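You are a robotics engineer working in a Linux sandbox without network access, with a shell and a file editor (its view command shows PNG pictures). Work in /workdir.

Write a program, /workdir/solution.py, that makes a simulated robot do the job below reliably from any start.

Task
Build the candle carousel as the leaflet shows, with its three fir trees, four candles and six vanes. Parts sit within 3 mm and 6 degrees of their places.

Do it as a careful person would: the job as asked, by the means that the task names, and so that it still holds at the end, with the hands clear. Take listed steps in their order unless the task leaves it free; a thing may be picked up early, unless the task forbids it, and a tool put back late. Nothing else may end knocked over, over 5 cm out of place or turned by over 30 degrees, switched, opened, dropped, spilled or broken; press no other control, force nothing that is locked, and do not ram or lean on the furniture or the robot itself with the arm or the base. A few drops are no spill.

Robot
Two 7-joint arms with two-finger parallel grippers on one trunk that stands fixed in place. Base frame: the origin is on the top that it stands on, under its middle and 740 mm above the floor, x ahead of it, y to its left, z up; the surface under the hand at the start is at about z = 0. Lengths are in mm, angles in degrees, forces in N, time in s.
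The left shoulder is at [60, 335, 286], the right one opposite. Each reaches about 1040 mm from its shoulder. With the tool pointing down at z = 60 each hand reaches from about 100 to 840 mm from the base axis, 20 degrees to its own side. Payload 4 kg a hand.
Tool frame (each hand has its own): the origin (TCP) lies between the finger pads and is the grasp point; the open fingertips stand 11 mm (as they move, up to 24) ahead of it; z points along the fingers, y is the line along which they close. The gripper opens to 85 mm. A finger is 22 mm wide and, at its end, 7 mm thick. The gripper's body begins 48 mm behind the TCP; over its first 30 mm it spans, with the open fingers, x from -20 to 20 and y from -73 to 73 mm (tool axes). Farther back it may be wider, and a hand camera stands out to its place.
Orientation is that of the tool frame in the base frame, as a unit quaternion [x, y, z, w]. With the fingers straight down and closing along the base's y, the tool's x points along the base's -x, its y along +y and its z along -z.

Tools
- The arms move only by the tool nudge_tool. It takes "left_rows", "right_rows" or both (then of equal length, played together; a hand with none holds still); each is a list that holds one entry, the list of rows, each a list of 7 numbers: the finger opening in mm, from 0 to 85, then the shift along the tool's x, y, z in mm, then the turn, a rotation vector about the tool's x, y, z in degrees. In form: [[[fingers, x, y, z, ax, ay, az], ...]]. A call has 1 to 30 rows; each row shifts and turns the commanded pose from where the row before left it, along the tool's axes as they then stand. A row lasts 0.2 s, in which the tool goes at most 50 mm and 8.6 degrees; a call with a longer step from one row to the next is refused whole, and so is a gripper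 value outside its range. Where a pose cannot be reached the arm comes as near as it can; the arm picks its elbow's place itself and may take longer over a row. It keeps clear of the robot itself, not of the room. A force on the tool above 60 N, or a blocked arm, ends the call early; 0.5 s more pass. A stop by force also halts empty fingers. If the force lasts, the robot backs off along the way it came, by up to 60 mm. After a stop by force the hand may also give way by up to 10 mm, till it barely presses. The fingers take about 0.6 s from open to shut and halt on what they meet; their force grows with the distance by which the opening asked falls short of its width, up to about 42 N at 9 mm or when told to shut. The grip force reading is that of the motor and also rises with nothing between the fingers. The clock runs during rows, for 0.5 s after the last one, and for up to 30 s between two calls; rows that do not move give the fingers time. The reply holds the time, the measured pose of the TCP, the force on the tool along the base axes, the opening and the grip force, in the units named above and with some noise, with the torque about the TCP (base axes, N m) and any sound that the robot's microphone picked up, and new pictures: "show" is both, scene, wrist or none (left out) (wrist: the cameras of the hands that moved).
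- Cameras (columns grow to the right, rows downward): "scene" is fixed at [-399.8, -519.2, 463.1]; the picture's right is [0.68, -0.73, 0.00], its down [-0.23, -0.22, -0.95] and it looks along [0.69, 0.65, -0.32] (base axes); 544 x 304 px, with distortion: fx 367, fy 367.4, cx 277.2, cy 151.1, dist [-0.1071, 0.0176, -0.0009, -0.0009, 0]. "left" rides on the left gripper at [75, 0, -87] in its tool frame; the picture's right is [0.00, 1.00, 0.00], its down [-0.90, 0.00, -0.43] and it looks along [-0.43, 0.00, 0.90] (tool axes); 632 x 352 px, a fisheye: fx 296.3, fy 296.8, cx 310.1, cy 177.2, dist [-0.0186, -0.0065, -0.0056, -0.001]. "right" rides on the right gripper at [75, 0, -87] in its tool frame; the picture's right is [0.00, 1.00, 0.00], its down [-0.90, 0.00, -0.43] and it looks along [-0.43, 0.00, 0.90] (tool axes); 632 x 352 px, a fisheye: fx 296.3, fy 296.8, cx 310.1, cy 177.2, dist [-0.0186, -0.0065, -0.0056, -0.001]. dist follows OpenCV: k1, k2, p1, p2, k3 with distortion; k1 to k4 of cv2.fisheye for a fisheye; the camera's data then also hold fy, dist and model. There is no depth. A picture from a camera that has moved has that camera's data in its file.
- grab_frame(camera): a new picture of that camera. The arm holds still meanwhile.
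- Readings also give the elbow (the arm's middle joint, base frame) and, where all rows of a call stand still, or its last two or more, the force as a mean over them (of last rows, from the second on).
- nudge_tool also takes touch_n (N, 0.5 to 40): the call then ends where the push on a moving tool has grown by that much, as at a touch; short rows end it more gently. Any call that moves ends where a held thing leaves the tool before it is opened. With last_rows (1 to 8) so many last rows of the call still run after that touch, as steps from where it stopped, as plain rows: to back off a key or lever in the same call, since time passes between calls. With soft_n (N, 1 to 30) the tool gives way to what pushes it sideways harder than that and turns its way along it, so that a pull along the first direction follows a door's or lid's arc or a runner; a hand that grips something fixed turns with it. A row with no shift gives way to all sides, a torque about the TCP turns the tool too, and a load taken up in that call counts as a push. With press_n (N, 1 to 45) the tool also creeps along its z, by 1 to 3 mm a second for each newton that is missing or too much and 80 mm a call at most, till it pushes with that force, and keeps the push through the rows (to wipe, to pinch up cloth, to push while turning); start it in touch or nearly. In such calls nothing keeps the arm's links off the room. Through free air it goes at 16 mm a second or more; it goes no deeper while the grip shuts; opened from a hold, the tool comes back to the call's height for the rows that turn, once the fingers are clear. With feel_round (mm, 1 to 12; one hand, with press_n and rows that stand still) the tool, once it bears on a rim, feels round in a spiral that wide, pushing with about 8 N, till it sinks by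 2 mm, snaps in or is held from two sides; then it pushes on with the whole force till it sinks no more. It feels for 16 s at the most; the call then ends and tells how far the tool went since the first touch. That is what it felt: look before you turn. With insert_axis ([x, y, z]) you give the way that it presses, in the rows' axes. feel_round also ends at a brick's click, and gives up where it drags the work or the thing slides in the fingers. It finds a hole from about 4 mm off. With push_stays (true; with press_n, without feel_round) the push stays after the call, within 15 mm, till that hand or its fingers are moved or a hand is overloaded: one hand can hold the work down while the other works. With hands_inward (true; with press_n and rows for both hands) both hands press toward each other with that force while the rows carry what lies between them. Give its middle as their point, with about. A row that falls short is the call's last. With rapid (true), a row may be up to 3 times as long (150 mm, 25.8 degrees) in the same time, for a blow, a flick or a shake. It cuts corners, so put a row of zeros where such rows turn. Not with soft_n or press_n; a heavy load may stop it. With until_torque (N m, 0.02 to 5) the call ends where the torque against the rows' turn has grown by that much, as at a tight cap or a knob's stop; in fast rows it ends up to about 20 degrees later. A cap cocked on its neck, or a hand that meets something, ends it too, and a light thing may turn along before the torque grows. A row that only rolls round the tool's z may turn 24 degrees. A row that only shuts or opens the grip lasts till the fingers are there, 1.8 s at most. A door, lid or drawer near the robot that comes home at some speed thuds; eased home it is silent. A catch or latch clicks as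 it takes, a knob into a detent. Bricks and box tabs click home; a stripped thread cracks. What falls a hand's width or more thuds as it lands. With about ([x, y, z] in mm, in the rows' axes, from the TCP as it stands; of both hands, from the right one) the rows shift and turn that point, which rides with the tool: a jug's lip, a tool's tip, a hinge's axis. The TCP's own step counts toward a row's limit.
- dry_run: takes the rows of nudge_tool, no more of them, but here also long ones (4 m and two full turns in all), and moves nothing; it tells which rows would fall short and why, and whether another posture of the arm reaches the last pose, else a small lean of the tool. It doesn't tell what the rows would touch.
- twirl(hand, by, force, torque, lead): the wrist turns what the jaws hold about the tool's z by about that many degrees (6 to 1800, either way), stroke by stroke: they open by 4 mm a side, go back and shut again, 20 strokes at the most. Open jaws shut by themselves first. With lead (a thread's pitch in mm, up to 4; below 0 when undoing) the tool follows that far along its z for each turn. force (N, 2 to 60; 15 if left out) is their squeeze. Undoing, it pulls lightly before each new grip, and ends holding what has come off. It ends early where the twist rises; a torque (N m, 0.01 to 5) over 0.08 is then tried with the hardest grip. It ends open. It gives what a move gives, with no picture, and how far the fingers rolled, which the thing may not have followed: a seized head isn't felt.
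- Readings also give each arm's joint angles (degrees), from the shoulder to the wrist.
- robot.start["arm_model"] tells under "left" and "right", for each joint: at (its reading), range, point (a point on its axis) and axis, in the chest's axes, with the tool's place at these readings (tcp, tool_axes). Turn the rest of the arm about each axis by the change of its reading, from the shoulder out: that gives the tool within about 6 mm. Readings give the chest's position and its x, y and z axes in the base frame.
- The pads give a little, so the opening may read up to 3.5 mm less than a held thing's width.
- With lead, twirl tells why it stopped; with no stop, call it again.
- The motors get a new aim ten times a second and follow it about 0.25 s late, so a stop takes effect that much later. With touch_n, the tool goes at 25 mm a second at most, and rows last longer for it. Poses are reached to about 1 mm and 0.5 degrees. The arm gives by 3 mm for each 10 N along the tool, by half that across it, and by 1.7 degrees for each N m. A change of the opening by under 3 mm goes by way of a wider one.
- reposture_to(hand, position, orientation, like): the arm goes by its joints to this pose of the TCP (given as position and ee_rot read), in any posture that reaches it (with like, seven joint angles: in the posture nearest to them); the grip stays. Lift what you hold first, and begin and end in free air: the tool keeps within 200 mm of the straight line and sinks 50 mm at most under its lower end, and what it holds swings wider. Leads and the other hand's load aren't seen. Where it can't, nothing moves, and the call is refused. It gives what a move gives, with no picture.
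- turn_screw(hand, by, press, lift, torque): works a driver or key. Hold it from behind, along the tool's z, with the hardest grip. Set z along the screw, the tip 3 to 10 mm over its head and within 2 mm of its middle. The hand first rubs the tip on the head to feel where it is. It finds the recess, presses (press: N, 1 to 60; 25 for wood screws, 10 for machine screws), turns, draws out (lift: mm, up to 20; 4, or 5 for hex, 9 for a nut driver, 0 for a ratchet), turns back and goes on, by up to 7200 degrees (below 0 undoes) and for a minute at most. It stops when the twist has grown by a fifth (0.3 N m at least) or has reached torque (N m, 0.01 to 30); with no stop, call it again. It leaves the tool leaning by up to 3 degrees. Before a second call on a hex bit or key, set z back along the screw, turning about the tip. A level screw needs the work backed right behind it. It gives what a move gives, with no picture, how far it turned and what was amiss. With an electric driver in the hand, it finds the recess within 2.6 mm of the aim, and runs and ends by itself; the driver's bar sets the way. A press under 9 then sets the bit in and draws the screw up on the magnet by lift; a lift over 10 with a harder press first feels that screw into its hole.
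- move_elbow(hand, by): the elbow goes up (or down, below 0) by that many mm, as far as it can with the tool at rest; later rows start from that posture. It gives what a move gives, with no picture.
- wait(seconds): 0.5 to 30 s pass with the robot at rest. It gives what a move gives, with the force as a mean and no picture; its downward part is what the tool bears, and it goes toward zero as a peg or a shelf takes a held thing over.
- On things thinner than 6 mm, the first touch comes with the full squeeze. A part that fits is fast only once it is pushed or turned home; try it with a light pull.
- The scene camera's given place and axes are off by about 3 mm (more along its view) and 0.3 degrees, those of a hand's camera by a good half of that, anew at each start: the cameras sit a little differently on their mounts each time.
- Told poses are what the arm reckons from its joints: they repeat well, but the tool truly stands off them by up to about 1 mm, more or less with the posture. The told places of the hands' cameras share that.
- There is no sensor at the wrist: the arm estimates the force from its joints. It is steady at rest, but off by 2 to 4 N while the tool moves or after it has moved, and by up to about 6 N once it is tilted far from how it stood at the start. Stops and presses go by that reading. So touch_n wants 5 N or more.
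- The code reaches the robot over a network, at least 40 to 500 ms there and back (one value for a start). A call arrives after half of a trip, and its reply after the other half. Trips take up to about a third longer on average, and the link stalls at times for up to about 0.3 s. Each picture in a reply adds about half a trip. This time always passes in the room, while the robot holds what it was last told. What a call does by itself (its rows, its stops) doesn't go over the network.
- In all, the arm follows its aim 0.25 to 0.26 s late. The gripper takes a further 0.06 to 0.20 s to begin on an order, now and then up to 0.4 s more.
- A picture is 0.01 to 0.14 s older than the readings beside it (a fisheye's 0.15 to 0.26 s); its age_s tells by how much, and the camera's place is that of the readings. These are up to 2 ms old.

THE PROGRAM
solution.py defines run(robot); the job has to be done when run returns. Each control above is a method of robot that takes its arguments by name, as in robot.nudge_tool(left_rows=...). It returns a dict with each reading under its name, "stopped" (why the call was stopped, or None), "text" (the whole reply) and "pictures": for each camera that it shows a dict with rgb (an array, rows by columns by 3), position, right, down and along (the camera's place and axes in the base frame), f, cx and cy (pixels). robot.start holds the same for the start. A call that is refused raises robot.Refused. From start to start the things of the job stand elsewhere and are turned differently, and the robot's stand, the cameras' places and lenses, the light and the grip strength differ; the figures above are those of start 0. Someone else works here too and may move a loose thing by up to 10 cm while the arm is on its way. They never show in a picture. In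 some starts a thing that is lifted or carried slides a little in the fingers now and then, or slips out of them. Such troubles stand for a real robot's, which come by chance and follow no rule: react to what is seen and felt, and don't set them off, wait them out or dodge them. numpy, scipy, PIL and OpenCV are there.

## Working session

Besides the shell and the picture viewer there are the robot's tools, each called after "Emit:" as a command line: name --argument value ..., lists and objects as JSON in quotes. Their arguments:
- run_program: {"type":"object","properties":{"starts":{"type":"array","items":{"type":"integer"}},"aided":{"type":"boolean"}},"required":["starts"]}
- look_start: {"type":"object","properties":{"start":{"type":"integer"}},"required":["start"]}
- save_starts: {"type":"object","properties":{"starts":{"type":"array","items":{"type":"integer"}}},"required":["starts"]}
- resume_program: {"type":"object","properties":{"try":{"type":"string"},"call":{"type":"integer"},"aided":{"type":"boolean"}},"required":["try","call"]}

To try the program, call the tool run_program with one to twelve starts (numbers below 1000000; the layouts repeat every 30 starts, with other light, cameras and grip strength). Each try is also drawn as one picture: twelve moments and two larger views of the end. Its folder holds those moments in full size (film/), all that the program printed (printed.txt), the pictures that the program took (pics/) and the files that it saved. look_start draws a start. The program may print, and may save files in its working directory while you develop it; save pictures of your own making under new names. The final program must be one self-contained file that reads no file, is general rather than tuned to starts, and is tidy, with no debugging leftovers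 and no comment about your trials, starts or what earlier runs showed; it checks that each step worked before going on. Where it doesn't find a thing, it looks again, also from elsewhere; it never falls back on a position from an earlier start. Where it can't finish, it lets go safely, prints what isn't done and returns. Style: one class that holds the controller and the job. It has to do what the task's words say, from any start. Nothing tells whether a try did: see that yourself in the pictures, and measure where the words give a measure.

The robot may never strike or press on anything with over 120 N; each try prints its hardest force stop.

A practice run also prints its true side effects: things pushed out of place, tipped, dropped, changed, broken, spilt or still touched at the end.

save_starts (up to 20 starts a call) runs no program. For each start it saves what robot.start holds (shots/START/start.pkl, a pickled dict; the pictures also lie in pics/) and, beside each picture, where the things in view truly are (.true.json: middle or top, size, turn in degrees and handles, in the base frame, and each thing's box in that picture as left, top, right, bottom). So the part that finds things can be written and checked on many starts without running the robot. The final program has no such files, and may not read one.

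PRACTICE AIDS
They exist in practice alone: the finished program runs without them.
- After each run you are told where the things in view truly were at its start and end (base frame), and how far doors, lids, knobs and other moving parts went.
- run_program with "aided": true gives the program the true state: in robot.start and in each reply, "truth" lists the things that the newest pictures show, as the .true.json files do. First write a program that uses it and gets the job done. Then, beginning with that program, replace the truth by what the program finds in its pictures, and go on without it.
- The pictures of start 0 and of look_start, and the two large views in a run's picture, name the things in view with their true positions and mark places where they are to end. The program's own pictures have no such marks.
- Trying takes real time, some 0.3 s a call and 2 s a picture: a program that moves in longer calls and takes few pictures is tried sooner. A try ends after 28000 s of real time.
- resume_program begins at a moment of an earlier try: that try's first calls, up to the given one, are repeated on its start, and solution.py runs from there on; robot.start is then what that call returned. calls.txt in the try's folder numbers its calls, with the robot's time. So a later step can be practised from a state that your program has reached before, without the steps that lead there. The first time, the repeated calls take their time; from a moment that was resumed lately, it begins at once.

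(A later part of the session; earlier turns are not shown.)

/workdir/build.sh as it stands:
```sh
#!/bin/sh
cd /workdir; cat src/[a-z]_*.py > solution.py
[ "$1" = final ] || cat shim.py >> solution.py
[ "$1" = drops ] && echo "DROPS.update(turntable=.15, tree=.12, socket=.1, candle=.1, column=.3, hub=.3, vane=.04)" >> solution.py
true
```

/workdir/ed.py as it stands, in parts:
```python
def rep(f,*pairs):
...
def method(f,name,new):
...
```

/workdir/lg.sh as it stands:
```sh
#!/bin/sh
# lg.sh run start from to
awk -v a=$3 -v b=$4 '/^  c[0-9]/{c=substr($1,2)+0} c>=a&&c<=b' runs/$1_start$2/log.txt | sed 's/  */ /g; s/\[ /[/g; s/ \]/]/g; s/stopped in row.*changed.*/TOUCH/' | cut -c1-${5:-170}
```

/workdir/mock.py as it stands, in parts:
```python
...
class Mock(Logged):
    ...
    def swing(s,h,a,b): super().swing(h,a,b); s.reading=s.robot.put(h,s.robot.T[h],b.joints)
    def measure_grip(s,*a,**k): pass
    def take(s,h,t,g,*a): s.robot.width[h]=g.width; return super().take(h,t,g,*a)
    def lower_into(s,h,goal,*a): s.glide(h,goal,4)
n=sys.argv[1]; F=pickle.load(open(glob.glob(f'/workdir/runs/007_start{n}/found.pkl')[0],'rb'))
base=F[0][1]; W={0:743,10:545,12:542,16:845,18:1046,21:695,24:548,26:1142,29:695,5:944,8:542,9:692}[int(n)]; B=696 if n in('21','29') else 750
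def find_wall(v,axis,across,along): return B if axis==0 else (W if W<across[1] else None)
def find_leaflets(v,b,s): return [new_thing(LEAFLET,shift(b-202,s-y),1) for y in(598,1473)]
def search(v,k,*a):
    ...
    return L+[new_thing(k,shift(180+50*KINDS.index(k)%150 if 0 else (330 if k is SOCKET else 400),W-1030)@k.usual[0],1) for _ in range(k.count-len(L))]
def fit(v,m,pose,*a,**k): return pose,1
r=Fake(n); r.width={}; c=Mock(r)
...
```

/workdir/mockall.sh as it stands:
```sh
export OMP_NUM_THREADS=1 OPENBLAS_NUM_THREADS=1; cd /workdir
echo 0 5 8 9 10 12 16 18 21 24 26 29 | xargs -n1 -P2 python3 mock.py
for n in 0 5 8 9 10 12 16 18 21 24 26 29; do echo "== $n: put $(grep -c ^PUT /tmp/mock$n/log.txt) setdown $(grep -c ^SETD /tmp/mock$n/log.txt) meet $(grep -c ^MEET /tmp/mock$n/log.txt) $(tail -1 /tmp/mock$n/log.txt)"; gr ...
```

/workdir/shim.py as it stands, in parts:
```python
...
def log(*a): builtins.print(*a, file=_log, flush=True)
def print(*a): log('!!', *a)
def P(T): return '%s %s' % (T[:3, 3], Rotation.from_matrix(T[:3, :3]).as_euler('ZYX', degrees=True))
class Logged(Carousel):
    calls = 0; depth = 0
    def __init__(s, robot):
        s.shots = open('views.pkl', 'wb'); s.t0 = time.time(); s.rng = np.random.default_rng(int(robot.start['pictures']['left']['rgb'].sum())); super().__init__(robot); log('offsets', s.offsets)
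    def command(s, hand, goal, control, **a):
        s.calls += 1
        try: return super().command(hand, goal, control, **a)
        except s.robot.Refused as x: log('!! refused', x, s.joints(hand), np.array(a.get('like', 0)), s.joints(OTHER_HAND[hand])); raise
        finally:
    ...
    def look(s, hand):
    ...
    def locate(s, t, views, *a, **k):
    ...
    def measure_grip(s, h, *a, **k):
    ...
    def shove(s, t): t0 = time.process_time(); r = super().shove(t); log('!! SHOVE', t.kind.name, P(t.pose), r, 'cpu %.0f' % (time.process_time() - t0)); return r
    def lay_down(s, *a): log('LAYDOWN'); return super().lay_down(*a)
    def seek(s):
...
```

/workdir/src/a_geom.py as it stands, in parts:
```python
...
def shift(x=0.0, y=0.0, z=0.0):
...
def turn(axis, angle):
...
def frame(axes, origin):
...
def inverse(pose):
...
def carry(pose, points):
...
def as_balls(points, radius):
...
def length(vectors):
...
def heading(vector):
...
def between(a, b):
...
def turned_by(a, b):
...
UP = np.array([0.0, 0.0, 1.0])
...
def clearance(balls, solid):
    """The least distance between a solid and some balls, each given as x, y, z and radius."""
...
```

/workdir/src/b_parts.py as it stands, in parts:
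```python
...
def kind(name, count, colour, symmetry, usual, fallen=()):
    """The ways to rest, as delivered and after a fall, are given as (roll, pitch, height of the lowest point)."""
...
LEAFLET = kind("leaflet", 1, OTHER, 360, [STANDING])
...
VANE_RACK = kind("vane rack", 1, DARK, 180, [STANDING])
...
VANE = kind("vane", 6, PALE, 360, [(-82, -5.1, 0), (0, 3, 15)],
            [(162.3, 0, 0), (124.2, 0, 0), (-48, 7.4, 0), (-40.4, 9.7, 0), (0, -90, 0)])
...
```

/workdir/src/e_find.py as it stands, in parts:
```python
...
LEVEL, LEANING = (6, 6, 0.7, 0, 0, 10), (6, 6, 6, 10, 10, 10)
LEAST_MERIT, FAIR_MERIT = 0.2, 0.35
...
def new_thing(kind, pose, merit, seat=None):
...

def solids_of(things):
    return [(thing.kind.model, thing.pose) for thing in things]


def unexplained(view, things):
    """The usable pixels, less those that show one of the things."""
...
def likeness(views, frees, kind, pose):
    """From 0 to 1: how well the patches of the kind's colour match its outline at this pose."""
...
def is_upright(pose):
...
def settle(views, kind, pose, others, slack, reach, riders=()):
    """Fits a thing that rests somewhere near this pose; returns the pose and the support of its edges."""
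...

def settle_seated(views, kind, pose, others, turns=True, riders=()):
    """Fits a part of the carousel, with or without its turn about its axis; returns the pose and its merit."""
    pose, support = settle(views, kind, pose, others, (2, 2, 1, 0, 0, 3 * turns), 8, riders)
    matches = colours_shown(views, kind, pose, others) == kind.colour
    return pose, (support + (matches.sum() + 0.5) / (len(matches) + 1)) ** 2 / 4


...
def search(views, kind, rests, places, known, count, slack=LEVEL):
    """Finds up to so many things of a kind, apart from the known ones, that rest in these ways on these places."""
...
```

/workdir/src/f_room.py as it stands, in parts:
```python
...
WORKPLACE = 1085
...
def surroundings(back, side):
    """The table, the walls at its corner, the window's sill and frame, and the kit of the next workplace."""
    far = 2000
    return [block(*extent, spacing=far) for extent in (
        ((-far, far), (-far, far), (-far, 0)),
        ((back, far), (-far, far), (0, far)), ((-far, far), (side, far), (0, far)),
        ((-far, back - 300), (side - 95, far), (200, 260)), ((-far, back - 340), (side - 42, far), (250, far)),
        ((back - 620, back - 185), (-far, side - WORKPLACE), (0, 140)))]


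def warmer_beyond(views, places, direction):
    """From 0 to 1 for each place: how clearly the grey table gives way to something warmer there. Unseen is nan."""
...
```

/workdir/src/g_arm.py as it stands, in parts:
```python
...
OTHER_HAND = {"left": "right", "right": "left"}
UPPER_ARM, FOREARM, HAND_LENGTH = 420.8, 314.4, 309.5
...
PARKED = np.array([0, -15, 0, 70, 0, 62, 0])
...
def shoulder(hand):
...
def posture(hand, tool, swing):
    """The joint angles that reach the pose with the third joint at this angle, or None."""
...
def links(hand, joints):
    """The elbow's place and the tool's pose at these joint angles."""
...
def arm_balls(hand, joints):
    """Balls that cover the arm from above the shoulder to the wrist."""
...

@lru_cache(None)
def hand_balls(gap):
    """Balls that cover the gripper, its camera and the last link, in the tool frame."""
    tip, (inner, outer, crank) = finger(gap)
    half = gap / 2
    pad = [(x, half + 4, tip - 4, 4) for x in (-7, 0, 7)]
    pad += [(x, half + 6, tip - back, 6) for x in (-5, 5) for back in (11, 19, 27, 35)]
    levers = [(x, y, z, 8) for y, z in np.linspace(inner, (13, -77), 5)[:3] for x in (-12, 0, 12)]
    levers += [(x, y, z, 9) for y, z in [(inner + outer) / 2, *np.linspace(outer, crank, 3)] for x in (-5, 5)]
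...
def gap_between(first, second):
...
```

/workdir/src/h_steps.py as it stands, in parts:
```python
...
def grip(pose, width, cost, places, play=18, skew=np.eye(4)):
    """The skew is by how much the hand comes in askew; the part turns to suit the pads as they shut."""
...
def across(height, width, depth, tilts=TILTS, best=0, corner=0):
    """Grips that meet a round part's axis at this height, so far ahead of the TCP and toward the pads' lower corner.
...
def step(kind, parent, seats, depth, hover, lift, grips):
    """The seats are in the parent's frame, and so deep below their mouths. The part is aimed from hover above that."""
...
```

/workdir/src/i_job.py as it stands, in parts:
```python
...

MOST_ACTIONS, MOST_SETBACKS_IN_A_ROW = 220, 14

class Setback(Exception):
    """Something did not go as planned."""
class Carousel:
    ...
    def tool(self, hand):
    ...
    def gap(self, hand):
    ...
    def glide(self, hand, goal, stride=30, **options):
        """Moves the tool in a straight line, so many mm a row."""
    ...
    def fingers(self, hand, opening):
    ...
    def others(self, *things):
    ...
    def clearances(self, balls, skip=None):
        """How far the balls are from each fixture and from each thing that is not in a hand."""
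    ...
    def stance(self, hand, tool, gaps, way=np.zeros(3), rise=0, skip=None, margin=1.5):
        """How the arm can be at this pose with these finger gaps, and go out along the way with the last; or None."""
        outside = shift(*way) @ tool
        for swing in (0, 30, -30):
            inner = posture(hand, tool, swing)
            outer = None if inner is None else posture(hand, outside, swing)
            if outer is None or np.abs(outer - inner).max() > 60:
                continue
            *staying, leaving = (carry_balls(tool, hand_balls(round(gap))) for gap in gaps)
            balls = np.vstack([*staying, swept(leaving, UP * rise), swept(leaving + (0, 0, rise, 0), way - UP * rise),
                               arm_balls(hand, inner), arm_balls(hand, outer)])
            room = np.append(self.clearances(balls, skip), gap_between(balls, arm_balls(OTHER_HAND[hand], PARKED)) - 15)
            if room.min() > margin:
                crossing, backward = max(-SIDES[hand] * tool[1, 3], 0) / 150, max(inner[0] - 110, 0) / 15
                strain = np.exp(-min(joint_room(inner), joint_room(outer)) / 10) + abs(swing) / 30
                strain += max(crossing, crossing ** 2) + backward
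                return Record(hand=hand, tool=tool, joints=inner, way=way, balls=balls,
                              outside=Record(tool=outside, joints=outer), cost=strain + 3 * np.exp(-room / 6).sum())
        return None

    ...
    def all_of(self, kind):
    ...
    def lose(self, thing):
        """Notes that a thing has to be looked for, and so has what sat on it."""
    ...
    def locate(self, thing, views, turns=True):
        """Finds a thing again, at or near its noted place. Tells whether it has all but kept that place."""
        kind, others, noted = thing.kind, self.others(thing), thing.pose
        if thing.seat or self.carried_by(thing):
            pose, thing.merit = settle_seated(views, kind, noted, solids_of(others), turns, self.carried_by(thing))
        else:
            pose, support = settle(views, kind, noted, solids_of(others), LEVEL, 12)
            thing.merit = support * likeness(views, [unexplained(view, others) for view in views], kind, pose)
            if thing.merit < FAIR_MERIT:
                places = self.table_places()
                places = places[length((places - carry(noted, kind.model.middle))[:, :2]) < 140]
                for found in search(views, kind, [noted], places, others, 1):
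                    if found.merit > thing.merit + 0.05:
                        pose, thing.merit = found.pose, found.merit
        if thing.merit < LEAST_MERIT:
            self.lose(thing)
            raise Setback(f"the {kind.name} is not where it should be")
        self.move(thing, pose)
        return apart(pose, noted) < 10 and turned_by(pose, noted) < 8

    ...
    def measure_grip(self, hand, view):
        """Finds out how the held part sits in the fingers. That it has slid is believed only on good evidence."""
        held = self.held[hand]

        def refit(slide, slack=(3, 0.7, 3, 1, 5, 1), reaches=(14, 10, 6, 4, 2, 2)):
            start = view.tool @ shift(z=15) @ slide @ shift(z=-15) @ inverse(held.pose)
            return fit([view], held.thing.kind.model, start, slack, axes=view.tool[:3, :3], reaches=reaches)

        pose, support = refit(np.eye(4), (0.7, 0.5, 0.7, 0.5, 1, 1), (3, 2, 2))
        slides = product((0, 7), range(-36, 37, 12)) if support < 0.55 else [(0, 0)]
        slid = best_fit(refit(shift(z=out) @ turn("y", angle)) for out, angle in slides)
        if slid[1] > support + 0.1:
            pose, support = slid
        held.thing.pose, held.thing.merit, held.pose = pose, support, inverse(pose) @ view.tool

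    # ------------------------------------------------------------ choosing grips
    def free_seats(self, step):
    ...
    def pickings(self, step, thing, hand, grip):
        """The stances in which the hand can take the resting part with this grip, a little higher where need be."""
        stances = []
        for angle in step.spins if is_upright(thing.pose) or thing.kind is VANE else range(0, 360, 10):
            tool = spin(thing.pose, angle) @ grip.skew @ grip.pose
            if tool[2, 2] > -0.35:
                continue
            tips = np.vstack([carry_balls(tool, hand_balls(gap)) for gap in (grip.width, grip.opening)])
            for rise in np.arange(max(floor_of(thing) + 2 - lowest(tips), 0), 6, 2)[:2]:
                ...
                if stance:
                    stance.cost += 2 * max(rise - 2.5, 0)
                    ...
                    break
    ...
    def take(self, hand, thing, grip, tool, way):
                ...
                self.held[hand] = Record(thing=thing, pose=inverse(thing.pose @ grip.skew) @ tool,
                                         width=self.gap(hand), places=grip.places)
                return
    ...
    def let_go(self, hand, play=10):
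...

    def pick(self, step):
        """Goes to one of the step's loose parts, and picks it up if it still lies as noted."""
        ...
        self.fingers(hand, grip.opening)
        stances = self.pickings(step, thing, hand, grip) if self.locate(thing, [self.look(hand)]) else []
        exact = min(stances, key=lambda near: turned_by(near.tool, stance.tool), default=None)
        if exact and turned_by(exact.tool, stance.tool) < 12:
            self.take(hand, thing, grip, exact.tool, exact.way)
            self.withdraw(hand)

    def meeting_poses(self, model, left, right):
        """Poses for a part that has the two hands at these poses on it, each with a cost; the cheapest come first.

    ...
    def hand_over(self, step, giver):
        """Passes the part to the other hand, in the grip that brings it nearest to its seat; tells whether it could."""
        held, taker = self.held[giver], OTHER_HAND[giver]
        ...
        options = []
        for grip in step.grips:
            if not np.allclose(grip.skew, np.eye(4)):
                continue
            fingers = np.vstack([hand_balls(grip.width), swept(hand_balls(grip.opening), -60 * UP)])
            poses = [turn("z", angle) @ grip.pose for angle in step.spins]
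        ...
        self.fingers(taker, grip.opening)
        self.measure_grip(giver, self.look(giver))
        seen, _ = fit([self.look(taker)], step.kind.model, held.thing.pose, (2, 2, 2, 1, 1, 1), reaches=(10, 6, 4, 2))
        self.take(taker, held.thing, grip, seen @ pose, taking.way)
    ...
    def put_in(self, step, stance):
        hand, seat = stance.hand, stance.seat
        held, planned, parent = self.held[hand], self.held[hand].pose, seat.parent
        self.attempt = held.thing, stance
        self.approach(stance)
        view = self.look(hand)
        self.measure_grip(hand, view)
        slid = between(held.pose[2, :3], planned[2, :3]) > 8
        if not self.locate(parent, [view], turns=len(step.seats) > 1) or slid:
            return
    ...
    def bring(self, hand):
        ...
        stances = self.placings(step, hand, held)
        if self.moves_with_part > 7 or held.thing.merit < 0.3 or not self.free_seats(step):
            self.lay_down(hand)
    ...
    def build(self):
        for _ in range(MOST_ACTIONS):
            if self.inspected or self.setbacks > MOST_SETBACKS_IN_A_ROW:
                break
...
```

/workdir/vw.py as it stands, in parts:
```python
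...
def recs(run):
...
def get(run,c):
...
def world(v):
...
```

```bash
cd /workdir; ls shots | sort -n | tr '\n' ' '; cat > t39.py <<'E'
exec(open('vw.py').read().split("if __name__")[0])
import re
A=lambda s:np.array(s.split(),float)
out=[]
for f in sorted(glob.glob('runs/01[0-9]*/log.txt')):
    L=open(f).read().split('\n')
    for i,l in enumerate(L):
        m=re.match(r'PICK (\w+) \[(.*?)\] (\w+) grip (\d+) \[(.*?)\] \[(.*?)\] cost (\S+)',l)
        if not m: continue
        h=m[3];T=frame(Rotation.from_euler('ZYX',A(m[6]),degrees=True).as_matrix(),A(m[5]))
        q=next((q for q in (posture(h,T,s) for s in(0,30,-30)) if q is not None),None)
        if q is None: continue
        el,_=links(h,q);w=carry(T,-HAND_LENGTH*UP)
        S=shoulder(OTHER_HAND[h]);up=np.linspace(S,links(OTHER_HAND[h],PARKED)[0],30)
        d1=length(np.linspace(el,w,30)-S).min();d2=length(np.linspace(carry(T,-120*UP),w,20)-S).min()
        blk=[]
        for k in L[i+1:]:
            if k.startswith(('PICK','PUT','MEET')): break
            blk.append(k)
        res='ok' if any(k.startswith(' grip') for k in blk) else 'short' if any('did not get to' in k for k in blk) else 'hold' if any('get hold' in k for k in blk) else 'noway' if any('no free way' in k for k in blk) else '-'
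        if min(d1,d2)<220: out.append((round(min(d1,d2)),round(d1),f[5:16],m[1],h,m[4],A(m[5]).tolist(),A(m[6]).tolist(),res,sum('refused' in k for k in blk)))
for o in sorted(out): print(*o)
E
python3 t39.py | head -50
```

```text
0 1 2 3 4 5 6 7 8 9 10 11 12 13 14 15 16 17 18 19 20 21 22 23 24 25 26 27 28 29 140 153 014_start53 socket left 0 [171.1, -245.7, 40.6] [60.0, 0.0, 180.0] ok 0
140 155 010_start31 vane right 48 [170.3, 363.6, 29.2] [78.4, -5.1, -172.0] ok 0
141 154 015_start83 socket left 0 [171.0, -243.8, 40.2] [60.0, 0.0, -180.0] ok 0
145 155 014_start55 vane right 48 [165.4, 378.2, 29.0] [94.8, -5.1, -172.0] short 1
145 155 015_start85 vane right 42 [165.5, 378.7, 29.9] [-85.3, 5.1, 172.0] short 1
145 155 015_start85 vane right 42 [165.6, 378.4, 29.9] [-85.0, 5.1, 172.0] short 1
146 155 014_start55 vane right 42 [166.4, 378.4, 28.7] [-85.0, 5.1, 172.0] ok 1
146 156 015_start85 vane right 48 [166.3, 378.2, 29.9] [94.8, -5.1, -172.0] short 1
146 156 015_start85 vane right 48 [166.5, 378.2, 29.1] [94.5, -5.1, -172.0] short 0
152 165 012_start41 socket left 0 [163.3, -218.2, 40.5] [-0.0, 0.0, 180.0] ok 0
153 157 013_start51 vane right 43 [164.1, 178.8, 30.9] [48.7, 24.9, 171.2] ok 0
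153 166 013_start41 socket left 0 [164.1, -217.9, 41.5] [-0.0, 0.0, 180.0] short 0
161 173 013_start48 socket right 2 [99.2, 173.2, 40.8] [30.0, 20.0, -180.0] ok 0
165 177 012_start33 vane right 42 [185.3, 256.5, 28.7] [-19.2, 5.1, 172.0] short 0
166 179 015_start85 vane right 156 [189.5, 359.5, 28.9] [5.7, 8.0, -174.9] ok 0
168 170 013_start51 vane right 162 [262.3, 313.8, 28.7] [62.7, -8.0, 174.9] - 0
170 172 015_start89 vane right 42 [81.1, 123.3, 30.0] [65.9, 5.1, 172.0] ok 0
170 174 014_start59 hub right 8 [230.3, 141.6, 86.9] [-126.7, -15.1, -161.3] - 0
171 199 014_start59 candle left 0 [130.9, -173.9, 77.9] [0.0, 0.0, 180.0] ok 0
173 200 015_start89 candle left 0 [132.1, -173.2, 77.7] [0.0, 0.0, -180.0] ok 0
174 177 014_start59 hub right 7 [228.1, 138.3, 86.7] [54.5, 9.0, 161.8] - 0
174 201 013_start51 candle left 0 [209.6, -241.7, 78.4] [-0.0, 0.0, -180.0] ok 0
175 176 013_start49 tree right 2 [67.5, 83.6, 52.9] [60.0, 20.0, 180.0] ok 0
175 181 015_start60 vane right 42 [186.3, 200.1, 28.7] [1.8, 5.1, 172.0] ok 0
176 187 012_start42 socket left 0 [128.0, -167.5, 40.6] [-30.0, 0.0, -180.0] ok 0
176 187 013_start42 socket left 0 [127.8, -167.5, 40.4] [-30.0, 0.0, 180.0] hold 0
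178 182 014_start59 hub right 8 [232.4, 142.9, 86.7] [-127.3, -18.2, -162.3] - 0
178 182 014_start59 hub right 8 [233.1, 144.2, 85.9] [-127.9, -21.0, -161.6] - 0
178 184 010_start34 socket left 0 [237.0, -344.7, 40.3] [60.0, 0.0, 180.0] ok 0
178 185 012_start34 socket left 0 [237.0, -344.7, 40.6] [60.0, 0.0, -180.0] ok 0
178 197 015_start88 vane right 66 [54.2, 200.6, 30.4] [42.7, 5.1, -163.0] ok 0
180 187 012_start45 vane right 42 [200.7, 337.5, 29.5] [-38.1, 5.1, 172.0] ok 0
182 186 014_start59 hub right 8 [233.3, 143.9, 85.2] [-129.2, -19.6, -162.2] - 0
183 210 014_start58 candle left 0 [218.2, -237.9, 78.5] [150.0, -0.0, 180.0] ok 0
184 189 014_start59 hub right 7 [224.5, 133.3, 86.7] [57.2, 0.7, 161.5] - 0
184 210 012_start44 candle left 0 [226.2, -250.6, 77.8] [-30.0, -0.0, -180.0] ok 0
184 210 014_start58 candle left 0 [237.5, -283.5, 78.5] [150.0, 0.0, 180.0] ok 0
184 210 015_start88 candle left 0 [219.0, -236.8, 78.0] [-60.0, -0.0, -180.0] ok 0
185 190 014_start59 hub right 7 [224.3, 133.4, 87.3] [57.4, 0.2, 161.5] - 0
186 190 013_start51 vane right 162 [268.6, 311.4, 28.9] [80.7, -8.0, 174.9] ok 0
188 224 012_start41 vane right 60 [144.4, 324.4, 34.2] [33.2, -5.1, -147.0] short 0
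190 200 014_start53 vane right 42 [189.8, 209.8, 28.7] [-22.8, 5.1, 172.0] ok 0
193 203 015_start83 vane right 48 [192.5, 209.3, 30.0] [157.3, -5.1, -172.0] ok 0
193 214 013_start52 tree left 2 [69.7, -159.2, 52.1] [0.0, 20.0, -180.0] - 0
194 201 014_start59 hub right 7 [225.6, 132.7, 88.4] [57.2, 1.3, 163.8] - 0
196 206 010_start38 socket left 0 [178.3, -174.3, 41.0] [-30.0, 0.0, -180.0] ok 0
196 215 012_start33 vane right 72 [182.4, 248.2, 30.4] [160.8, -5.1, 163.0] ok 0
196 221 013_start51 candle left 0 [199.9, -192.9, 78.3] [-90.0, 0.0, 180.0] ok 0
197 197 015_start85 vane left 39 [431.0, -266.8, 34.4] [-15.7, -54.0, -180.0] noway 0
197 220 014_start58 candle left 0 [257.0, -329.1, 78.9] [-30.0, 0.0, 180.0] ok 0
```

```bash
cd /workdir; ./lg.sh 015 85 484 503 230; sed -n '494,498p' runs/015_start85/calls.txt | cut -c1-400; grep -c drift runs/01[2-5]*/log.txt | grep -v ':0' | tr '\n' ' '; grep -h '!!arm' runs/01[2-5]*/log.txt | awk '{print $NF}' | sort -n | uniq -c | tr '\n' ' '
```

```text
 c484 908s l rep [484.4 330. 732.3] err [-0.4 -0.2 -0.1] F [-1.9 -0.1 1.] gap 21.9 
 noroute right [-4.1 56.9 0.7 118.2 -49.8 78.7 122.] [77.5 67.7 0. 29.8 -9.3 80.1 18.7] [(0, -1), (10, 9), (11, 12), (14, -28), (15, 11), (17, -20), (18, -17), (19, -35), (20, -5), (21, -14), (22, -13), (23, 9), (24, -22), (25, -1
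 noroute right [-4.1 56.9 0.7 118.2 -49.8 78.7 122.] [77.5 67.7 0. 29.8 -9.3 80.1 18.7] [(0, -1), (10, 9), (11, 12), (14, -28), (15, 11), (17, -20), (18, -17), (19, -35), (20, -5), (21, -14), (22, -13), (23, 9), (24, -22), (25, -1
 c485 924s r rep [367.7 -168.2 151.1] err [0.7 -0.2 0.1] F [-0.2 1.7 -3.3] gap 20.1 
 c486 927s r rep [482.4 -224.8 262.] err [-0.1 0.1 0.2] F [-0.4 2.2 -1.9] gap 20.1 
 c487 929s r rep [544.8 -279.1 468.9] err [-0.6 0.4 0.9] F [0.6 -0.2 -1.4] gap 20.1 
 c488 932s r rep [484.4 -330. 732.3] err [-0.5 -0.3 0.2] F [2.2 -0.4 -3.3] gap 20.1 
 c489 934s r rep [582.3 -136.4 627.1] err [-0.2 -0.2 -0.1] F [0.5 0.5 -1.9] gap 20.1 
 c490 936s r rep [560.2 99.5 478.4] err [0. -0.1 -0.8] F [0.9 -0.3 -0.5] gap 20.1 
 c491 938s r rep [407.5 295.8 297.1] err [0.5 -0.8 0.5] F [-0.3 2.3 -1.4] gap 20.1 
 c492 940s r rep [166.5 378.2 99.1] err [0. -0.7 0.3] F [-0.7 0.5 -0.6] gap 20.1 
 c493 942s r gl [166.5 378.2 99.1] err [-0.6 -0.3 0.6] F [-0.9 1.4 -0.5] gap 26.1 
 c494 look r
 locate vane merit 0.79 [185.7 361.2 4.8] [95. -5.1 -82.] d [-0.7 0.4 0.8] [0. -0.5 0.1]
 c495 947s r gl [165.6 378.4 99.9] err [0.5 -0.8 -0.5] F [-0.9 0.6 -2.1] gap 26.1 !!arm -30
 c496 948s r gl {'touch_n': 9} [165.6 378.4 29.9] err [0.1 -0.6 70.] F [-0.7 0.6 -2.] gap 26.1 !!arm -30
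!! Setback: the right hand did not get to its goal: 
 c497 950s r gl [165.7 377.8 169.9] err [-0.2 0.3 0.2] F [0.1 0.7 -0.9] gap 26.1 !!arm -5
PICK vane [345.2 463.9 4.4] left grip 42 [325.6 481.5 29.5] [-86.3 5.1 172.] cost 2.4 cpu 0.3
 c498 952s r rep [405.7 303.5 349.9] err [-0. 0.6 0.] F [0.2 0.7 -0.7] gap 26.1 
 c499 954s r rep [567.8 124.4 476.7] err [-0. -0. -0.2] F [0. 1.6 -0.3] gap 26.1 
 c500 956s r rep [617. -74.2 571.7] err [0.4 -0.4 0.3] F [0.2 0.5 -2.4] gap 26.1 
 c501 958s r rep [578. -235.3 653.3] err [-0.5 -0. -0.4] F [0.9 0.4 -1.2] gap 26.1 
 c502 960s r rep [484.4 -330. 732.3] err [-0.2 0.3 0.4] F [-0.5 -0.5 -3.4] gap 26.1 
 c503 962s l rep [550.1 411. 491.9] err [-0.3 -0.2 -0.5] F [-0.7 0. 0.6] gap 21.9 
494 943.1 s nudge_tool
495 947.2 s nudge_tool
496 948.1 s nudge_tool
497 950.0 s nudge_tool
498 952.5 s reposture_to
runs/012_start33/log.txt:30 runs/012_start34/log.txt:37 runs/012_start36/log.txt:20 runs/012_start41/log.txt:44 runs/012_start42/log.txt:10 runs/012_start43/log.txt:17 runs/012_start44/log.txt:39 runs/012_start45/log.txt:17 runs/013_start41/log.txt:3 runs/013_start47/log.txt:1 runs/013_start50/log.txt:2 runs/014_start46/log.txt:1       1 -132       1 -124       1 -96       1 -94       1 -91       1 -90       1 -89       1 -86       1 -82       1 -68       1 -63       1 -58       1 -50       1 -49       2 -48       4 -47       4 -46       1 -37       1 -36       2 -33       3 -30       2 -19       1 -17       2 -15       1 -14       1 -12       1 -10       2 -8       1 -5       2 -3       4 -2       2 -1       1 0       1 1       1 2       2 3       1 4       1 5       2 7       9 8       6 9       5 10       6 11       2 12       5 13       3 14       5 15 
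```

```bash
cd /workdir; grep -E '!!arm (-|[0-5]$)' runs/01[2-5]*/log.txt | sed 's/  */ /g; s/runs\///; s/\/log.txt//; s/err.*!!//' | grep -v -E '015_start(85|69)' | cut -c1-110; grep -h drift runs/01[2-5]*/log.txt | sed 's/  */ /g' | sort -k2 -n -r | head -24
```

```text
012_start34: c402 829s l gl [339.3 395. 178.9] arm -46
012_start34: c403 830s l gl [339.3 395. 128.9] arm -48
012_start34: c404 832s l gl [339.7 397.8 131.9] arm -48
012_start34: c406 834s l gl [339.6 395.8 128.8] arm -47
012_start34: c407 836s l gl {'touch_n': 9} [339.6 395.8 58.8] arm -46
012_start34: c408 838s l gl [341. 400.9 154.6] arm -33
012_start34: c409 839s l gl [417.2 453.8 99.7] arm -47
012_start34: c410 841s l gl [349.2 403.9 135.1] arm -47
012_start34: c411 842s l gl [245.6 451. 101.1] arm -47
012_start34: c412 845s l gl [339.6 395.8 128.8] arm -33
012_start41: c568 1341s l gl {'touch_n': 9} [159.7 311.5 27. ] arm 1
012_start41: c569 1343s l gl [159.7 311.5 27. ] arm 2
012_start41: c603 1458s l gl [246. 264.4 310. ] arm -15
012_start41: c604 1460s l gl [246. 264.4 310. ] arm -15
012_start41: c606 1464s l gl [246. 264.4 360. ] arm -2
012_start44: c168 376s r gl [267.9 20.1 122.2] arm -49
012_start44: c169 378s r gl [318.9 106.1 122.2] arm -86
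012_start44: c171 380s r gl [333.6 98.8 79. ] arm -94
012_start44: c172 383s r gl {'touch_n': 7} [333.6 98.8 63. ] arm -91
012_start44: c173 385s r gl {'touch_n': 9} [333.6 98.8 53.7] arm -89
012_start44: c174 386s r gl [333.6 98.8 58.3] arm -90
012_start44: c175 387s r gl [333.6 98.8 88.3] arm -96
012_start44: c177 389s r gl [333.6 98.8 130.3] arm -82
012_start44: c179 393s r gl [333.6 98.8 240.3] arm -46
013_start47: c1 2s l gl [453.2 300.5 400. ] arm -63
013_start47: c6 16s l rep [455.3 291.6 373.9] arm -3
013_start51: c47 121s r gl {'touch_n': 9} [339.8 79.3 65.7] arm -2
013_start51: c48 122s r gl [339.8 79.3 70.5] arm -2
014_start59: c47 128s r gl {'touch_n': 9} [319.6 87. 68.8] arm -1
014_start59: c48 130s r gl [319.6 87. 73.9] arm -1
014_start59: c787 1748s l rep [216.4 117.9 174.3] arm 3
014_start59: c789 1750s l rep [216.4 117.9 224.3] arm 5
015_start82: c1 2s l gl [432.7 329.4 400. ] arm -132
015_start82: c6 16s l rep [393.3 364. 455.7] arm -124
015_start82: c7 19s l rep [361.5 359.7 490.5] arm -68
015_start82: c8 23s l rep [348.6 342.1 493.8] arm -8
015_start83: c1 2s l gl [444. 313.6 400. ] arm -50
015_start83: c6 17s l rep [447.1 307.5 377.7] arm 3
015_start89: c1 1s l gl [452.5 302.5 400. ] arm -46
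015_start89: c47 126s r gl {'touch_n': 9} [315.6 86. 65.7] arm -12
015_start89: c48 127s r gl [315.7 86.1 70.5] arm -10
 drift 432 [44.4 50.4 -1.2 62. 21.1 74.1 67.7] [ 0 -15 0 70 0 62 0]
 drift 357 [-25.3 36.3 0.6 100.2 -42. 72.3 84.6] [ 0 -15 0 70 0 62 0]
 drift 347 [ 78.6 44. -0.6 78.4 0.3 57.7 -79.3] [ 0 -15 0 70 0 62 0]
 drift 326 [ 70. 38.6 0.6 89.7 -0.4 51.7 -69.3] [ 0 -15 0 70 0 62 0]
 drift 317 [120.2 39.5 126.6 108.1 -6.4 92.3 -78.6] [ 80.3 -6. 30. 106.9 18.6 97.9 -141.6]
 drift 306 [119. 41.6 122.5 115.9 -9.4 84.5 -80. ] [ 46.6 -3. 0. 114.6 16.9 87.2 -140.2]
 drift 289 [ -0.8 38.3 -18.9 130.6 10.1 58.2 -20.9] [ 42.9 -2.5 0. 114.1 18.1 86.2 -137. ]
 drift 288 [ -6.8 84.4 -80.1 77.5 27.2 55.5 80.8] [ 24.1 56.4 0. 79.2 -59.8 72.7 138.3]
 drift 260 [ -1.7 60. -60.9 123.3 -40.4 -39.5 -100.6] [ 37.9 39.3 0. 124.4 -155.2 29.8 -9.5]
 drift 259 [ 67.9 37.7 124.2 118. -8. 96.8 -114.5] [ -43.6 -6.1 -30. 116.6 3. 93. -166.1]
 drift 257 [-26.4 41. -1.7 57.8 1.4 81.2 95.2] [ -9.4 5.7 0. 89.7 -0.1 84.1 117.1]
 drift 248 [112.5 -33.4 62.9 117.7 8.7 93.1 121.6] [ 14.7 -4.6 0. 116. -6.1 92.8 166.4]
 drift 246 [ -2. 49.5 -85.6 82.5 48.8 92.4 100.4] [ 37.6 23.5 0. 83.9 -0.4 73.6 142.2]
 drift 236 [-75.2 36.2 -86.8 122.2 38.6 61.6 70. ] [-16. 8.7 0. 124.2 -3.6 48.5 119.7]
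 drift 235 [-38.2 33.6 -98.8 105.4 9.4 41.5 34.8] [ 26.2 3. 0. 106.9 -48.9 57.7 86.4]
 drift 225 [-68.9 38.1 -77.5 127.5 45.8 53.3 64.4] [-16. 15. 0. 129. -4.4 37.4 120.8]
 drift 223 [-65.8 38.9 -75.2 123.4 44.2 57.4 68. ] [-11.7 28.5 0. 114.5 13.9 40.7 119.2]
 drift 223 [ 21.1 16.3 -22.1 116.5 7.4 47.4 34.9] [ 0 -15 0 70 0 62 0]
 drift 215 [-29.1 38.7 -70.5 129.9 -61.5 -16.3 43.6] [ 19.8 18.2 0. 131.4 -108.3 25.2 82. ]
 drift 212 [-18.9 58.5 -52.5 108.1 -6. 16.2 84.2] [ 13.8 43.7 0. 109.2 -76.1 45.2 141.3]
 drift 211 [109.9 -32.2 58. 109.8 5.7 101.7 120.8] [ 49.8 -7.9 30. 108.3 -4.8 102. 159.1]
 drift 210 [-62.3 37.6 -69.6 122.9 42.5 57.4 71.2] [-16.1 15.1 0. 128.9 -4.4 37.4 120.6]
 drift 209 [ 52.4 38.6 72.6 130.4 -32. 34.5 -49.7] [ 3. 21.9 0. 128.3 35.3 36.3 -122.9]
 drift 208 [ 16.1 47. -62.8 103.8 48.2 60.8 52.3] [ 54.1 29.9 0. 105. 0.1 45.1 95.8]
```

```bash
cd /workdir; grep -h -E '^PUT turntable|^walls| found (base|leaflet)' runs/015_start89/log.txt runs/013_start51/log.txt | sed 's/  */ /g'; ./lg.sh 015 89 43 52 200; python3 - <<'E'
exec(open('vw.py').read().split("if __name__")[0])
D=recs('015:89');c=max(k for k in D if k<47);v=get('015:89',c);w=world(v)
T=frame(v.tool[:3,:3],(315.6,86,68))
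for s in(-30,-15,0,15,30):
    q=posture('right',T,s)
    if q is not None:
        cl=w.clearances(arm_balls('right',q));i=cl.argmin();print(s,q,i,cl[i],w.things[i-12].kind.name if i>11 else '')
E
python3 - <<'E'
import glob,re,numpy as np
o=[]
for f in sorted(glob.glob('/workdir/runs/01[2-9]*/log.txt')):
    t=open(f).read();m=re.search(r'walls (\S+) (\S+)',t)
    if not m: continue
    b,s=float(m[1]),float(m[2])
    print(f[14:25],int(b),int(s),[(x[0],(np.array(x[1].split(),float)[:2]-(b,s)).round().tolist(),round(float(x[2]))) for x in re.findall(r'found leaflet (\S+) \[(.*?)\] \[ *(\S+)',t)][:3])
E
```

```text
walls 695.0 693.0
 found leaflet 0.52 [502.4 87. 0. ] [-0.5 0. 0. ]
 found base 0.86 [327.1 87.5 1.2] [-1.6 0. 0. ]
PUT turntable right [318. 86.6 73.6] [-174. 35.9 -179.8] cost 1.6
walls 698.0 690.0
 found leaflet 0.56 [504.3 107.5 0. ] [-0.6 0. 0. ]
 found base 0.87 [347.3 79.9 1. ] [ 8.8 0. -0. ]
PUT turntable right [339.9 78.8 73.3] [-171.4 35.6 179.9] cost 1.7
 c43 look r
 grip turntable merit 0.84 at [15. -0. 36.5] d [-0.1 -0. 0.1] [0.1 -0.1 0.2]
 locate base merit 0.75 [325.3 86.7 0.6] [-1.5 0. -0.] d [-1.7 -0.7 -0.7] [-0. -0. 0.]
 c44 114s r gl [315.6 86. 271.9] err [-0.7 -0.4 -0.2] F [-0.7 -1.5 -1.7] gap 26.0 
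 c45 117s r gl {'touch_n': 7} [315.6 86. 255.9] err [0.9 0.3 0.7] F [2.3 -1.6 0.3] gap 26.0 
 c46 123s r gl {'touch_n': 9} [315.6 86. 109.6] err [1.1 0.4 -1.4] F [4.3 -0.2 0.4] gap 26.0 
 c47 126s r gl {'touch_n': 9} [315.6 86. 65.7] err [-0.1 -0.1 4.8] F [2.4 0.1 -0.4] gap 26.0 TOUCH
 LOWERED turntable height -0.9 calls 4 off [-0.1 -0.1]
 c48 127s r gl [315.7 86.1 70.5] err [-1.9 -0.3 0.2] F [-0.3 -0.7 -1.1] gap 36.3 !!arm -10
 c49 128s r gl [313.8 85.8 100.7] err [0. -0.9 0.1] F [-0.7 0.3 -2.3] gap 36.3 !!arm 13
 c50 look r
 locate turntable merit 0.79 [325. 86.7 32.] [58.4 0. 0.] d [0.3 -0.2 -1.] [-0. 0. -0.1]
 c51 132s r gl [313.8 85.8 322.2] err [-0.4 -0.6 0.] F [0.9 -1.7 -1.2] gap 36.3 
PICK tree [390.9 -294.4 -0.8] right grip 2 [393.7 -289.6 52.2] [60. 20. 180.] cost 0.1 cpu 2.3
 c52 136s r rep [396.6 -40.8 249.3] err [0.5 -0.2 -0.3] F [0.3 0.2 -0.3] gap 36.3 
012_start33 752 792 [('0.62', [-202.0, -590.0], 0)]
012_start34 743 642 [('0.46', [-214.0, -564.0], -1)]
012_start36 752 840 [('0.58', [-203.0, -594.0], 0)]
012_start41 749 693 [('0.61', [-202.0, -598.0], 0)]
012_start42 752 537 [('0.66', [-204.0, -592.0], 0)]
012_start43 752 642 [('0.57', [-202.0, -596.0], 0), ('0.13', [-195.0, -1256.0], -2)]
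012_start44 749 645 [('0.63', [-192.0, -608.0], -1)]
012_start45 752 645 [('0.57', [-203.0, -599.0], 0)]
013_start41 749 693 [('0.64', [-202.0, -598.0], 0)]
013_start42 752 537 [('0.63', [-204.0, -592.0], 0)]
013_start47 752 744 [('0.63', [-203.0, -598.0], 0)]
013_start48 752 1038 [('0.65', [-204.0, -592.0], 0)]
013_start49 749 843 [('0.53', [-193.0, -614.0], -1)]
013_start50 752 942 [('0.60', [-196.0, -603.0], -2)]
013_start51 698 690 [('0.56', [-194.0, -582.0], -1)]
013_start52 695 792 [('0.65', [-197.0, -598.0], 0), ('0.17', [-200.0, -1204.0], 1)]
014_start46 752 843 [('0.67', [-204.0, -597.0], 0)]
014_start53 752 744 [('0.70', [-205.0, -600.0], 0)]
014_start54 755 537 [('0.48', [-206.0, -591.0], 0)]
014_start55 752 642 [('0.68', [-204.0, -597.0], 0)]
014_start56 752 1146 [('0.57', [-208.0, -587.0], -1)]
014_start57 752 741 [('0.65', [-204.0, -596.0], 0)]
014_start58 698 594 [('0.64', [-192.0, -589.0], -1)]
014_start59 695 693 [('0.43', [-193.0, -604.0], -1)]
015_start60 752 744 [('0.65', [-204.0, -598.0], 0)]
015_start65 752 942 [('0.59', [-204.0, -597.0], 0)]
015_start69 755 690 [('0.52', [-205.0, -595.0], 0)]
015_start80 749 942 [('0.57', [-195.0, -602.0], -2)]
015_start82 698 792 [('0.62', [-201.0, -596.0], 0), ('0.10', [-200.0, -1206.0], 2)]
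015_start83 755 744 [('0.59', [-206.0, -598.0], 0)]
015_start84 755 537 [('0.65', [-206.0, -592.0], 0)]
015_start85 752 642 [('0.53', [-204.0, -596.0], 0), ('0.18', [-201.0, -1232.0], -1)]
015_start86 752 1143 [('0.57', [-208.0, -584.0], -1)]
015_start87 755 744 [('0.63', [-206.0, -598.0], 0)]
015_start88 698 594 [('0.58', [-192.0, -589.0], -1)]
015_start89 695 693 [('0.52', [-193.0, -606.0], 0)]Traceback (most recent call last):
  File "<stdin>", line 2, in <module>
NameError: name 'world' is not defined
```

```bash
cd /workdir; python3 - <<'E'
from vw import *
D=recs('015:89');c=max(k for k in D if k<47);v=get('015:89',c);w=world(v)
T=frame(v.tool[:3,:3],(315.6,86,68))
for s in(-60,-30,-15,0,15,30,60):
    q=posture('right',T,s)
    if q is not None:
        cl=w.clearances(arm_balls('right',q));i=cl.argmin();print(s,q,i,cl[i],w.things[i-12].kind.name if i>11 else '')
E
```

```text
-60 [ 41.81  57.98 -60.   114.6   92.52  80.6   35.49] 16 39.36516788353519 turntable
-30 [ 58.78  44.61 -30.   114.6   82.78  55.44  36.59] 9 45.90230092755844 
-15 [ 68.89  41.74 -15.   114.6   77.72  45.56  38.79] 9 46.540717607706085 
0 [ 79.4   40.82   0.   114.6   71.44  36.54  42.58] 7 14.612856949454141 
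15 [ 89.9   41.74  15.   114.6   62.18  27.93  49.48] 7 -29.78520252813466 
30 [100.02  44.61  30.   114.6   44.99  19.8   64.21] 7 -62.01647656458681 
60 [116.99  57.98  60.   114.6  -42.68  19.13 145.89] 7 -88.93389003567268 
```

```bash
cd /workdir; cp -r src /tmp/src_015; python3 - <<'E'
from ed import *
# leaflet
method('f','find_leaflets','''
def find_leaflet(views, back, side):
    """A list with the leaflet that stands at the back wall; empty if the views show none."""
    xs, ys = np.arange(back - 320, back - 100, 3.0), np.arange(side - WORKPLACE, side, 6.0)
    places = xs[:, None, None] * np.eye(3)[0] + ys[:, None] * np.eye(3)[1]
    merits = ndimage.uniform_filter1d(np.nan_to_num(warmer_beyond(views, places, np.eye(3)[0])), 70, mode="constant")
    row, column = np.unravel_index(merits.argmax(), merits.shape)
    pose, merit = fit(views, LEAFLET.model, shift(xs[row], ys[column]), (3, 15, 0, 0, 0, 1), reaches=(10, 8, 6, 4))
    return [new_thing(LEAFLET, pose, merit)] if merits.max() > 0.5 else []
''')
rep('f','and the kit of the next workplace."""',"and the next workplace's kit and leaflet.\"\"\"",
"""        ((back - 620, back - 185), (-far, side - WORKPLACE), (0, 140)))]""",
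"""        ((back - 620, back - 185), (-far, side - WORKPLACE), (0, 140)),
        ((back - 150, far), (-far, side - WORKPLACE - 160), (0, 270)))]""")
rep('i','find_leaflets','find_leaflet',
'MOST_ACTIONS, MOST_SETBACKS_IN_A_ROW = 220, 14','MOST_ACTIONS, MOST_SECONDS, MOST_SETBACKS_IN_A_ROW = 220, 3600, 14',
'if self.inspected or self.setbacks > MOST_SETBACKS_IN_A_ROW:','if self.inspected or self.setbacks > MOST_SETBACKS_IN_A_ROW or self.reading["clock"] > MOST_SECONDS:',
'gap_between(balls, arm_balls(OTHER_HAND[hand], PARKED)) - 15)','gap_between(balls, parked_balls(OTHER_HAND[hand])) - 15)',
'''        stances = []
        for angle in step.spins if is_upright''','''        stances = []
        if is_upright(thing.pose) and not is_upright(grip.skew):
            return stances
        for angle in step.spins if is_upright''',
'''        for grip in step.grips:
            if not np.allclose(grip.skew, np.eye(4)):
                continue
''','''        for grip in (grip for grip in step.grips if is_upright(grip.skew)):
''',
# slides
'''        """Finds out how the held part sits in the fingers. That it has slid is believed only on good evidence."""''',
'''        """Finds out how the held part sits in the fingers, and tells by how much it has turned in them.

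        That it has slid is believed only on good evidence.
        """''',
'''        held.thing.pose, held.thing.merit, held.pose = pose, support, inverse(pose) @ view.tool
''','''        angle = turned_by(pose @ held.pose, view.tool)
        held.thing.pose, held.thing.merit, held.pose = pose, support, inverse(pose) @ view.tool
        held.slid += angle * (angle > 10)
        return angle
''',
'width=self.gap(hand), places=grip.places)','width=self.gap(hand), places=grip.places, slid=0)',
'''        self.measure_grip(giver, self.look(giver))
        seen, _''','''        if self.measure_grip(giver, self.look(giver)) > 12:
            return True
        seen, _''',
'''        """Passes the part to the other hand, in the grip that brings it nearest to its seat; tells whether it could."""''',
'''        """Passes the part to the other hand, in the grip that brings it nearest to its seat, unless it slides first.

        Tells whether there is a way to do that.
        """''',
'held, planned, parent = self.held[hand], self.held[hand].pose, seat.parent','held, parent = self.held[hand], seat.parent',
'''        self.measure_grip(hand, view)
        slid = between(held.pose[2, :3], planned[2, :3]) > 8
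''','''        slid = self.measure_grip(hand, view) > 8
''',
'''        if self.moves_with_part > 7 or held.thing.merit < 0.3 or not self.free_seats(step):''',
'''        loose = held.slid > (25 if step.kind is VANE else 60) or held.thing.merit < 0.3
        if loose or self.moves_with_part > 7 or not self.free_seats(step):''',
# rack
'''    def pick(self, step):''','''    def draw_out(self, hand, rack, before):
        """Rights the held vane, draws it slowly out of the rack, and puts it back if the rack comes up with it."""
        held, gripped = self.held[hand], self.aim[hand]
        vane = held.thing
        upright = shift(*carry(vane.pose, UP * 8)) @ turn("z", heading(vane.pose[:, 0])) @ shift(z=-8) @ held.pose
        rack.pose, rack.merit = settle_loose([before], VANE_RACK, rack.pose, self.others(rack))
        self.glide(hand, upright)
        for height in (22, 70):
            self.glide(hand, shift(z=height) @ upright, 4)
            _, merit = settle_loose([self.look(hand)], VANE_RACK, rack.pose, self.others(rack))
            if merit < 0.3 * rack.merit and rack.merit > LEAST_MERIT:
                self.glide(hand, gripped, 4, touch_n=9)
                self.let_go(hand)
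                self.lose(vane)
                raise Setback("the vane sticks in its rack")
        self.way_out[hand] = None

    def pick(self, step):''',
'''        stances = self.pickings(step, thing, hand, grip) if self.locate(thing, [self.look(hand)]) else []''',
'''        view = self.look(hand)
        stances = self.pickings(step, thing, hand, grip) if self.locate(thing, [view]) else []''',
'''            self.take(hand, thing, grip, exact.tool, exact.way)
''','''            self.take(hand, thing, grip, exact.tool, exact.way)
            for rack in self.all_of(VANE_RACK):
                if thing.kind is VANE and stands_in(thing, rack):
                    self.draw_out(hand, rack, view)
''',
'''            pose, support = settle(views, kind, noted, solids_of(others), LEVEL, 12)
            thing.merit = support * likeness(views, [unexplained(view, others) for view in views], kind, pose)
''','''            pose, thing.merit = settle_loose(views, kind, noted, others)
''')
rep('e','''def settle_seated(''','''def settle_loose(views, kind, pose, things):
    """Fits a thing that rests among these others; returns the pose and its merit."""
    pose, support = settle(views, kind, pose, solids_of(things), LEVEL, 12)
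    return pose, support * likeness(views, [unexplained(view, things) for view in views], kind, pose)


def settle_seated(''',
'''def solids_of(''','''def stands_in(thing, rack):
    foot = carry(inverse(rack.pose), thing.pose[:3, 3])
    return clearance(as_balls([foot], 0), rack.kind.model.solids[0]) < -3


def solids_of(''')
rep('g','''@lru_cache(None)
def hand_balls''','''@lru_cache(None)
def parked_balls(hand):
    """Balls that cover the parked arm and the room that the other arm keeps from its shoulder."""
    return np.vstack([arm_balls(hand, PARKED), as_balls([shoulder(hand)], 85)])


@lru_cache(None)
def hand_balls''')
rep('shim.py','''    def lay_down(s, *a)''','''    def draw_out(s, *a): log('DRAW'); return super().draw_out(*a)
    def lay_down(s, *a)''','''class Logged(''','''_sl = settle_loose
def settle_loose(v, k, p, t):
    r = _sl(v, k, p, t)
    if k is VANE_RACK: log(' rack %.2f' % r[1], (r[0] - p)[:3, 3])
    return r
class Logged(''')
s=open('mock.py').read()
a=s.index('n=sys.argv[1]; F=');b=s.index('def fit(v,m')
s=s[:a]+'''import re
n=sys.argv[1]
for f in sorted(glob.glob('/workdir/runs/0[01]*/log.txt'))[::-1]:
    t=open(f).read()
    if int(re.search(r'start(\\d+)',f)[1])%30==int(n) and 'walls' in t and t.count(' found ')>=24: break
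else: sys.exit('none for '+n)
A=lambda s:np.array(s.split(),float)
B,W=map(float,re.search(r'walls (\\S+) (\\S+)',t).groups())
F=[(m,frame(Rotation.from_euler('ZYX',A(e),degrees=True).as_matrix(),A(p))) for m,p,e in re.findall(r' found (\\D+) \\S+ \\[(.*?)\\] \\[(.*?)\\]',t)]
def find_wall(v,axis,across,along): return B if axis==0 else (W if W<across[1] else None)
def find_leaflet(v,b,s): return [new_thing(LEAFLET,F[0][1],1)]
def search(v,k,*a): return [new_thing(k,p,1) for m,p in F if m==k.name][:k.count]
def settle_loose(v,k,p,t): return p,1
'''+s[b:]
s=s.replace("def measure_grip(s,*a,**k): pass","def measure_grip(s,*a,**k): return 0")
open('mock.py','w').write(s)
open('mockall.sh','w').write('''export OMP_NUM_THREADS=1 OPENBLAS_NUM_THREADS=1; cd /workdir; L=${*:-$(seq 0 29)}
echo $L | xargs -n1 -P2 python3 mock.py
for n in $L; do echo "== $n: put $(grep -c ^PUT /tmp/mock$n/log.txt) setdown $(grep -c ^SETD /tmp/mock$n/log.txt) meet $(grep -c ^MEET /tmp/mock$n/log.txt) $(tail -1 /tmp/mock$n/log.txt)"; grep '^!!' /tmp/mock$n/log.txt | grep -v 'is built' | uniq -c | head -8; done
''')
E
./build.sh final; python3 lint.py; ./build.sh; sh mockall.sh > /tmp/mockall.txt 2>&1; cat /tmp/mockall.txt
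```

```text
unused run 1719
unused __init__ 963
1721 lines; long: []
Still running in the background as job /tmp/bash_jobs.1000/b9c981599c7d (pid 7838).
```

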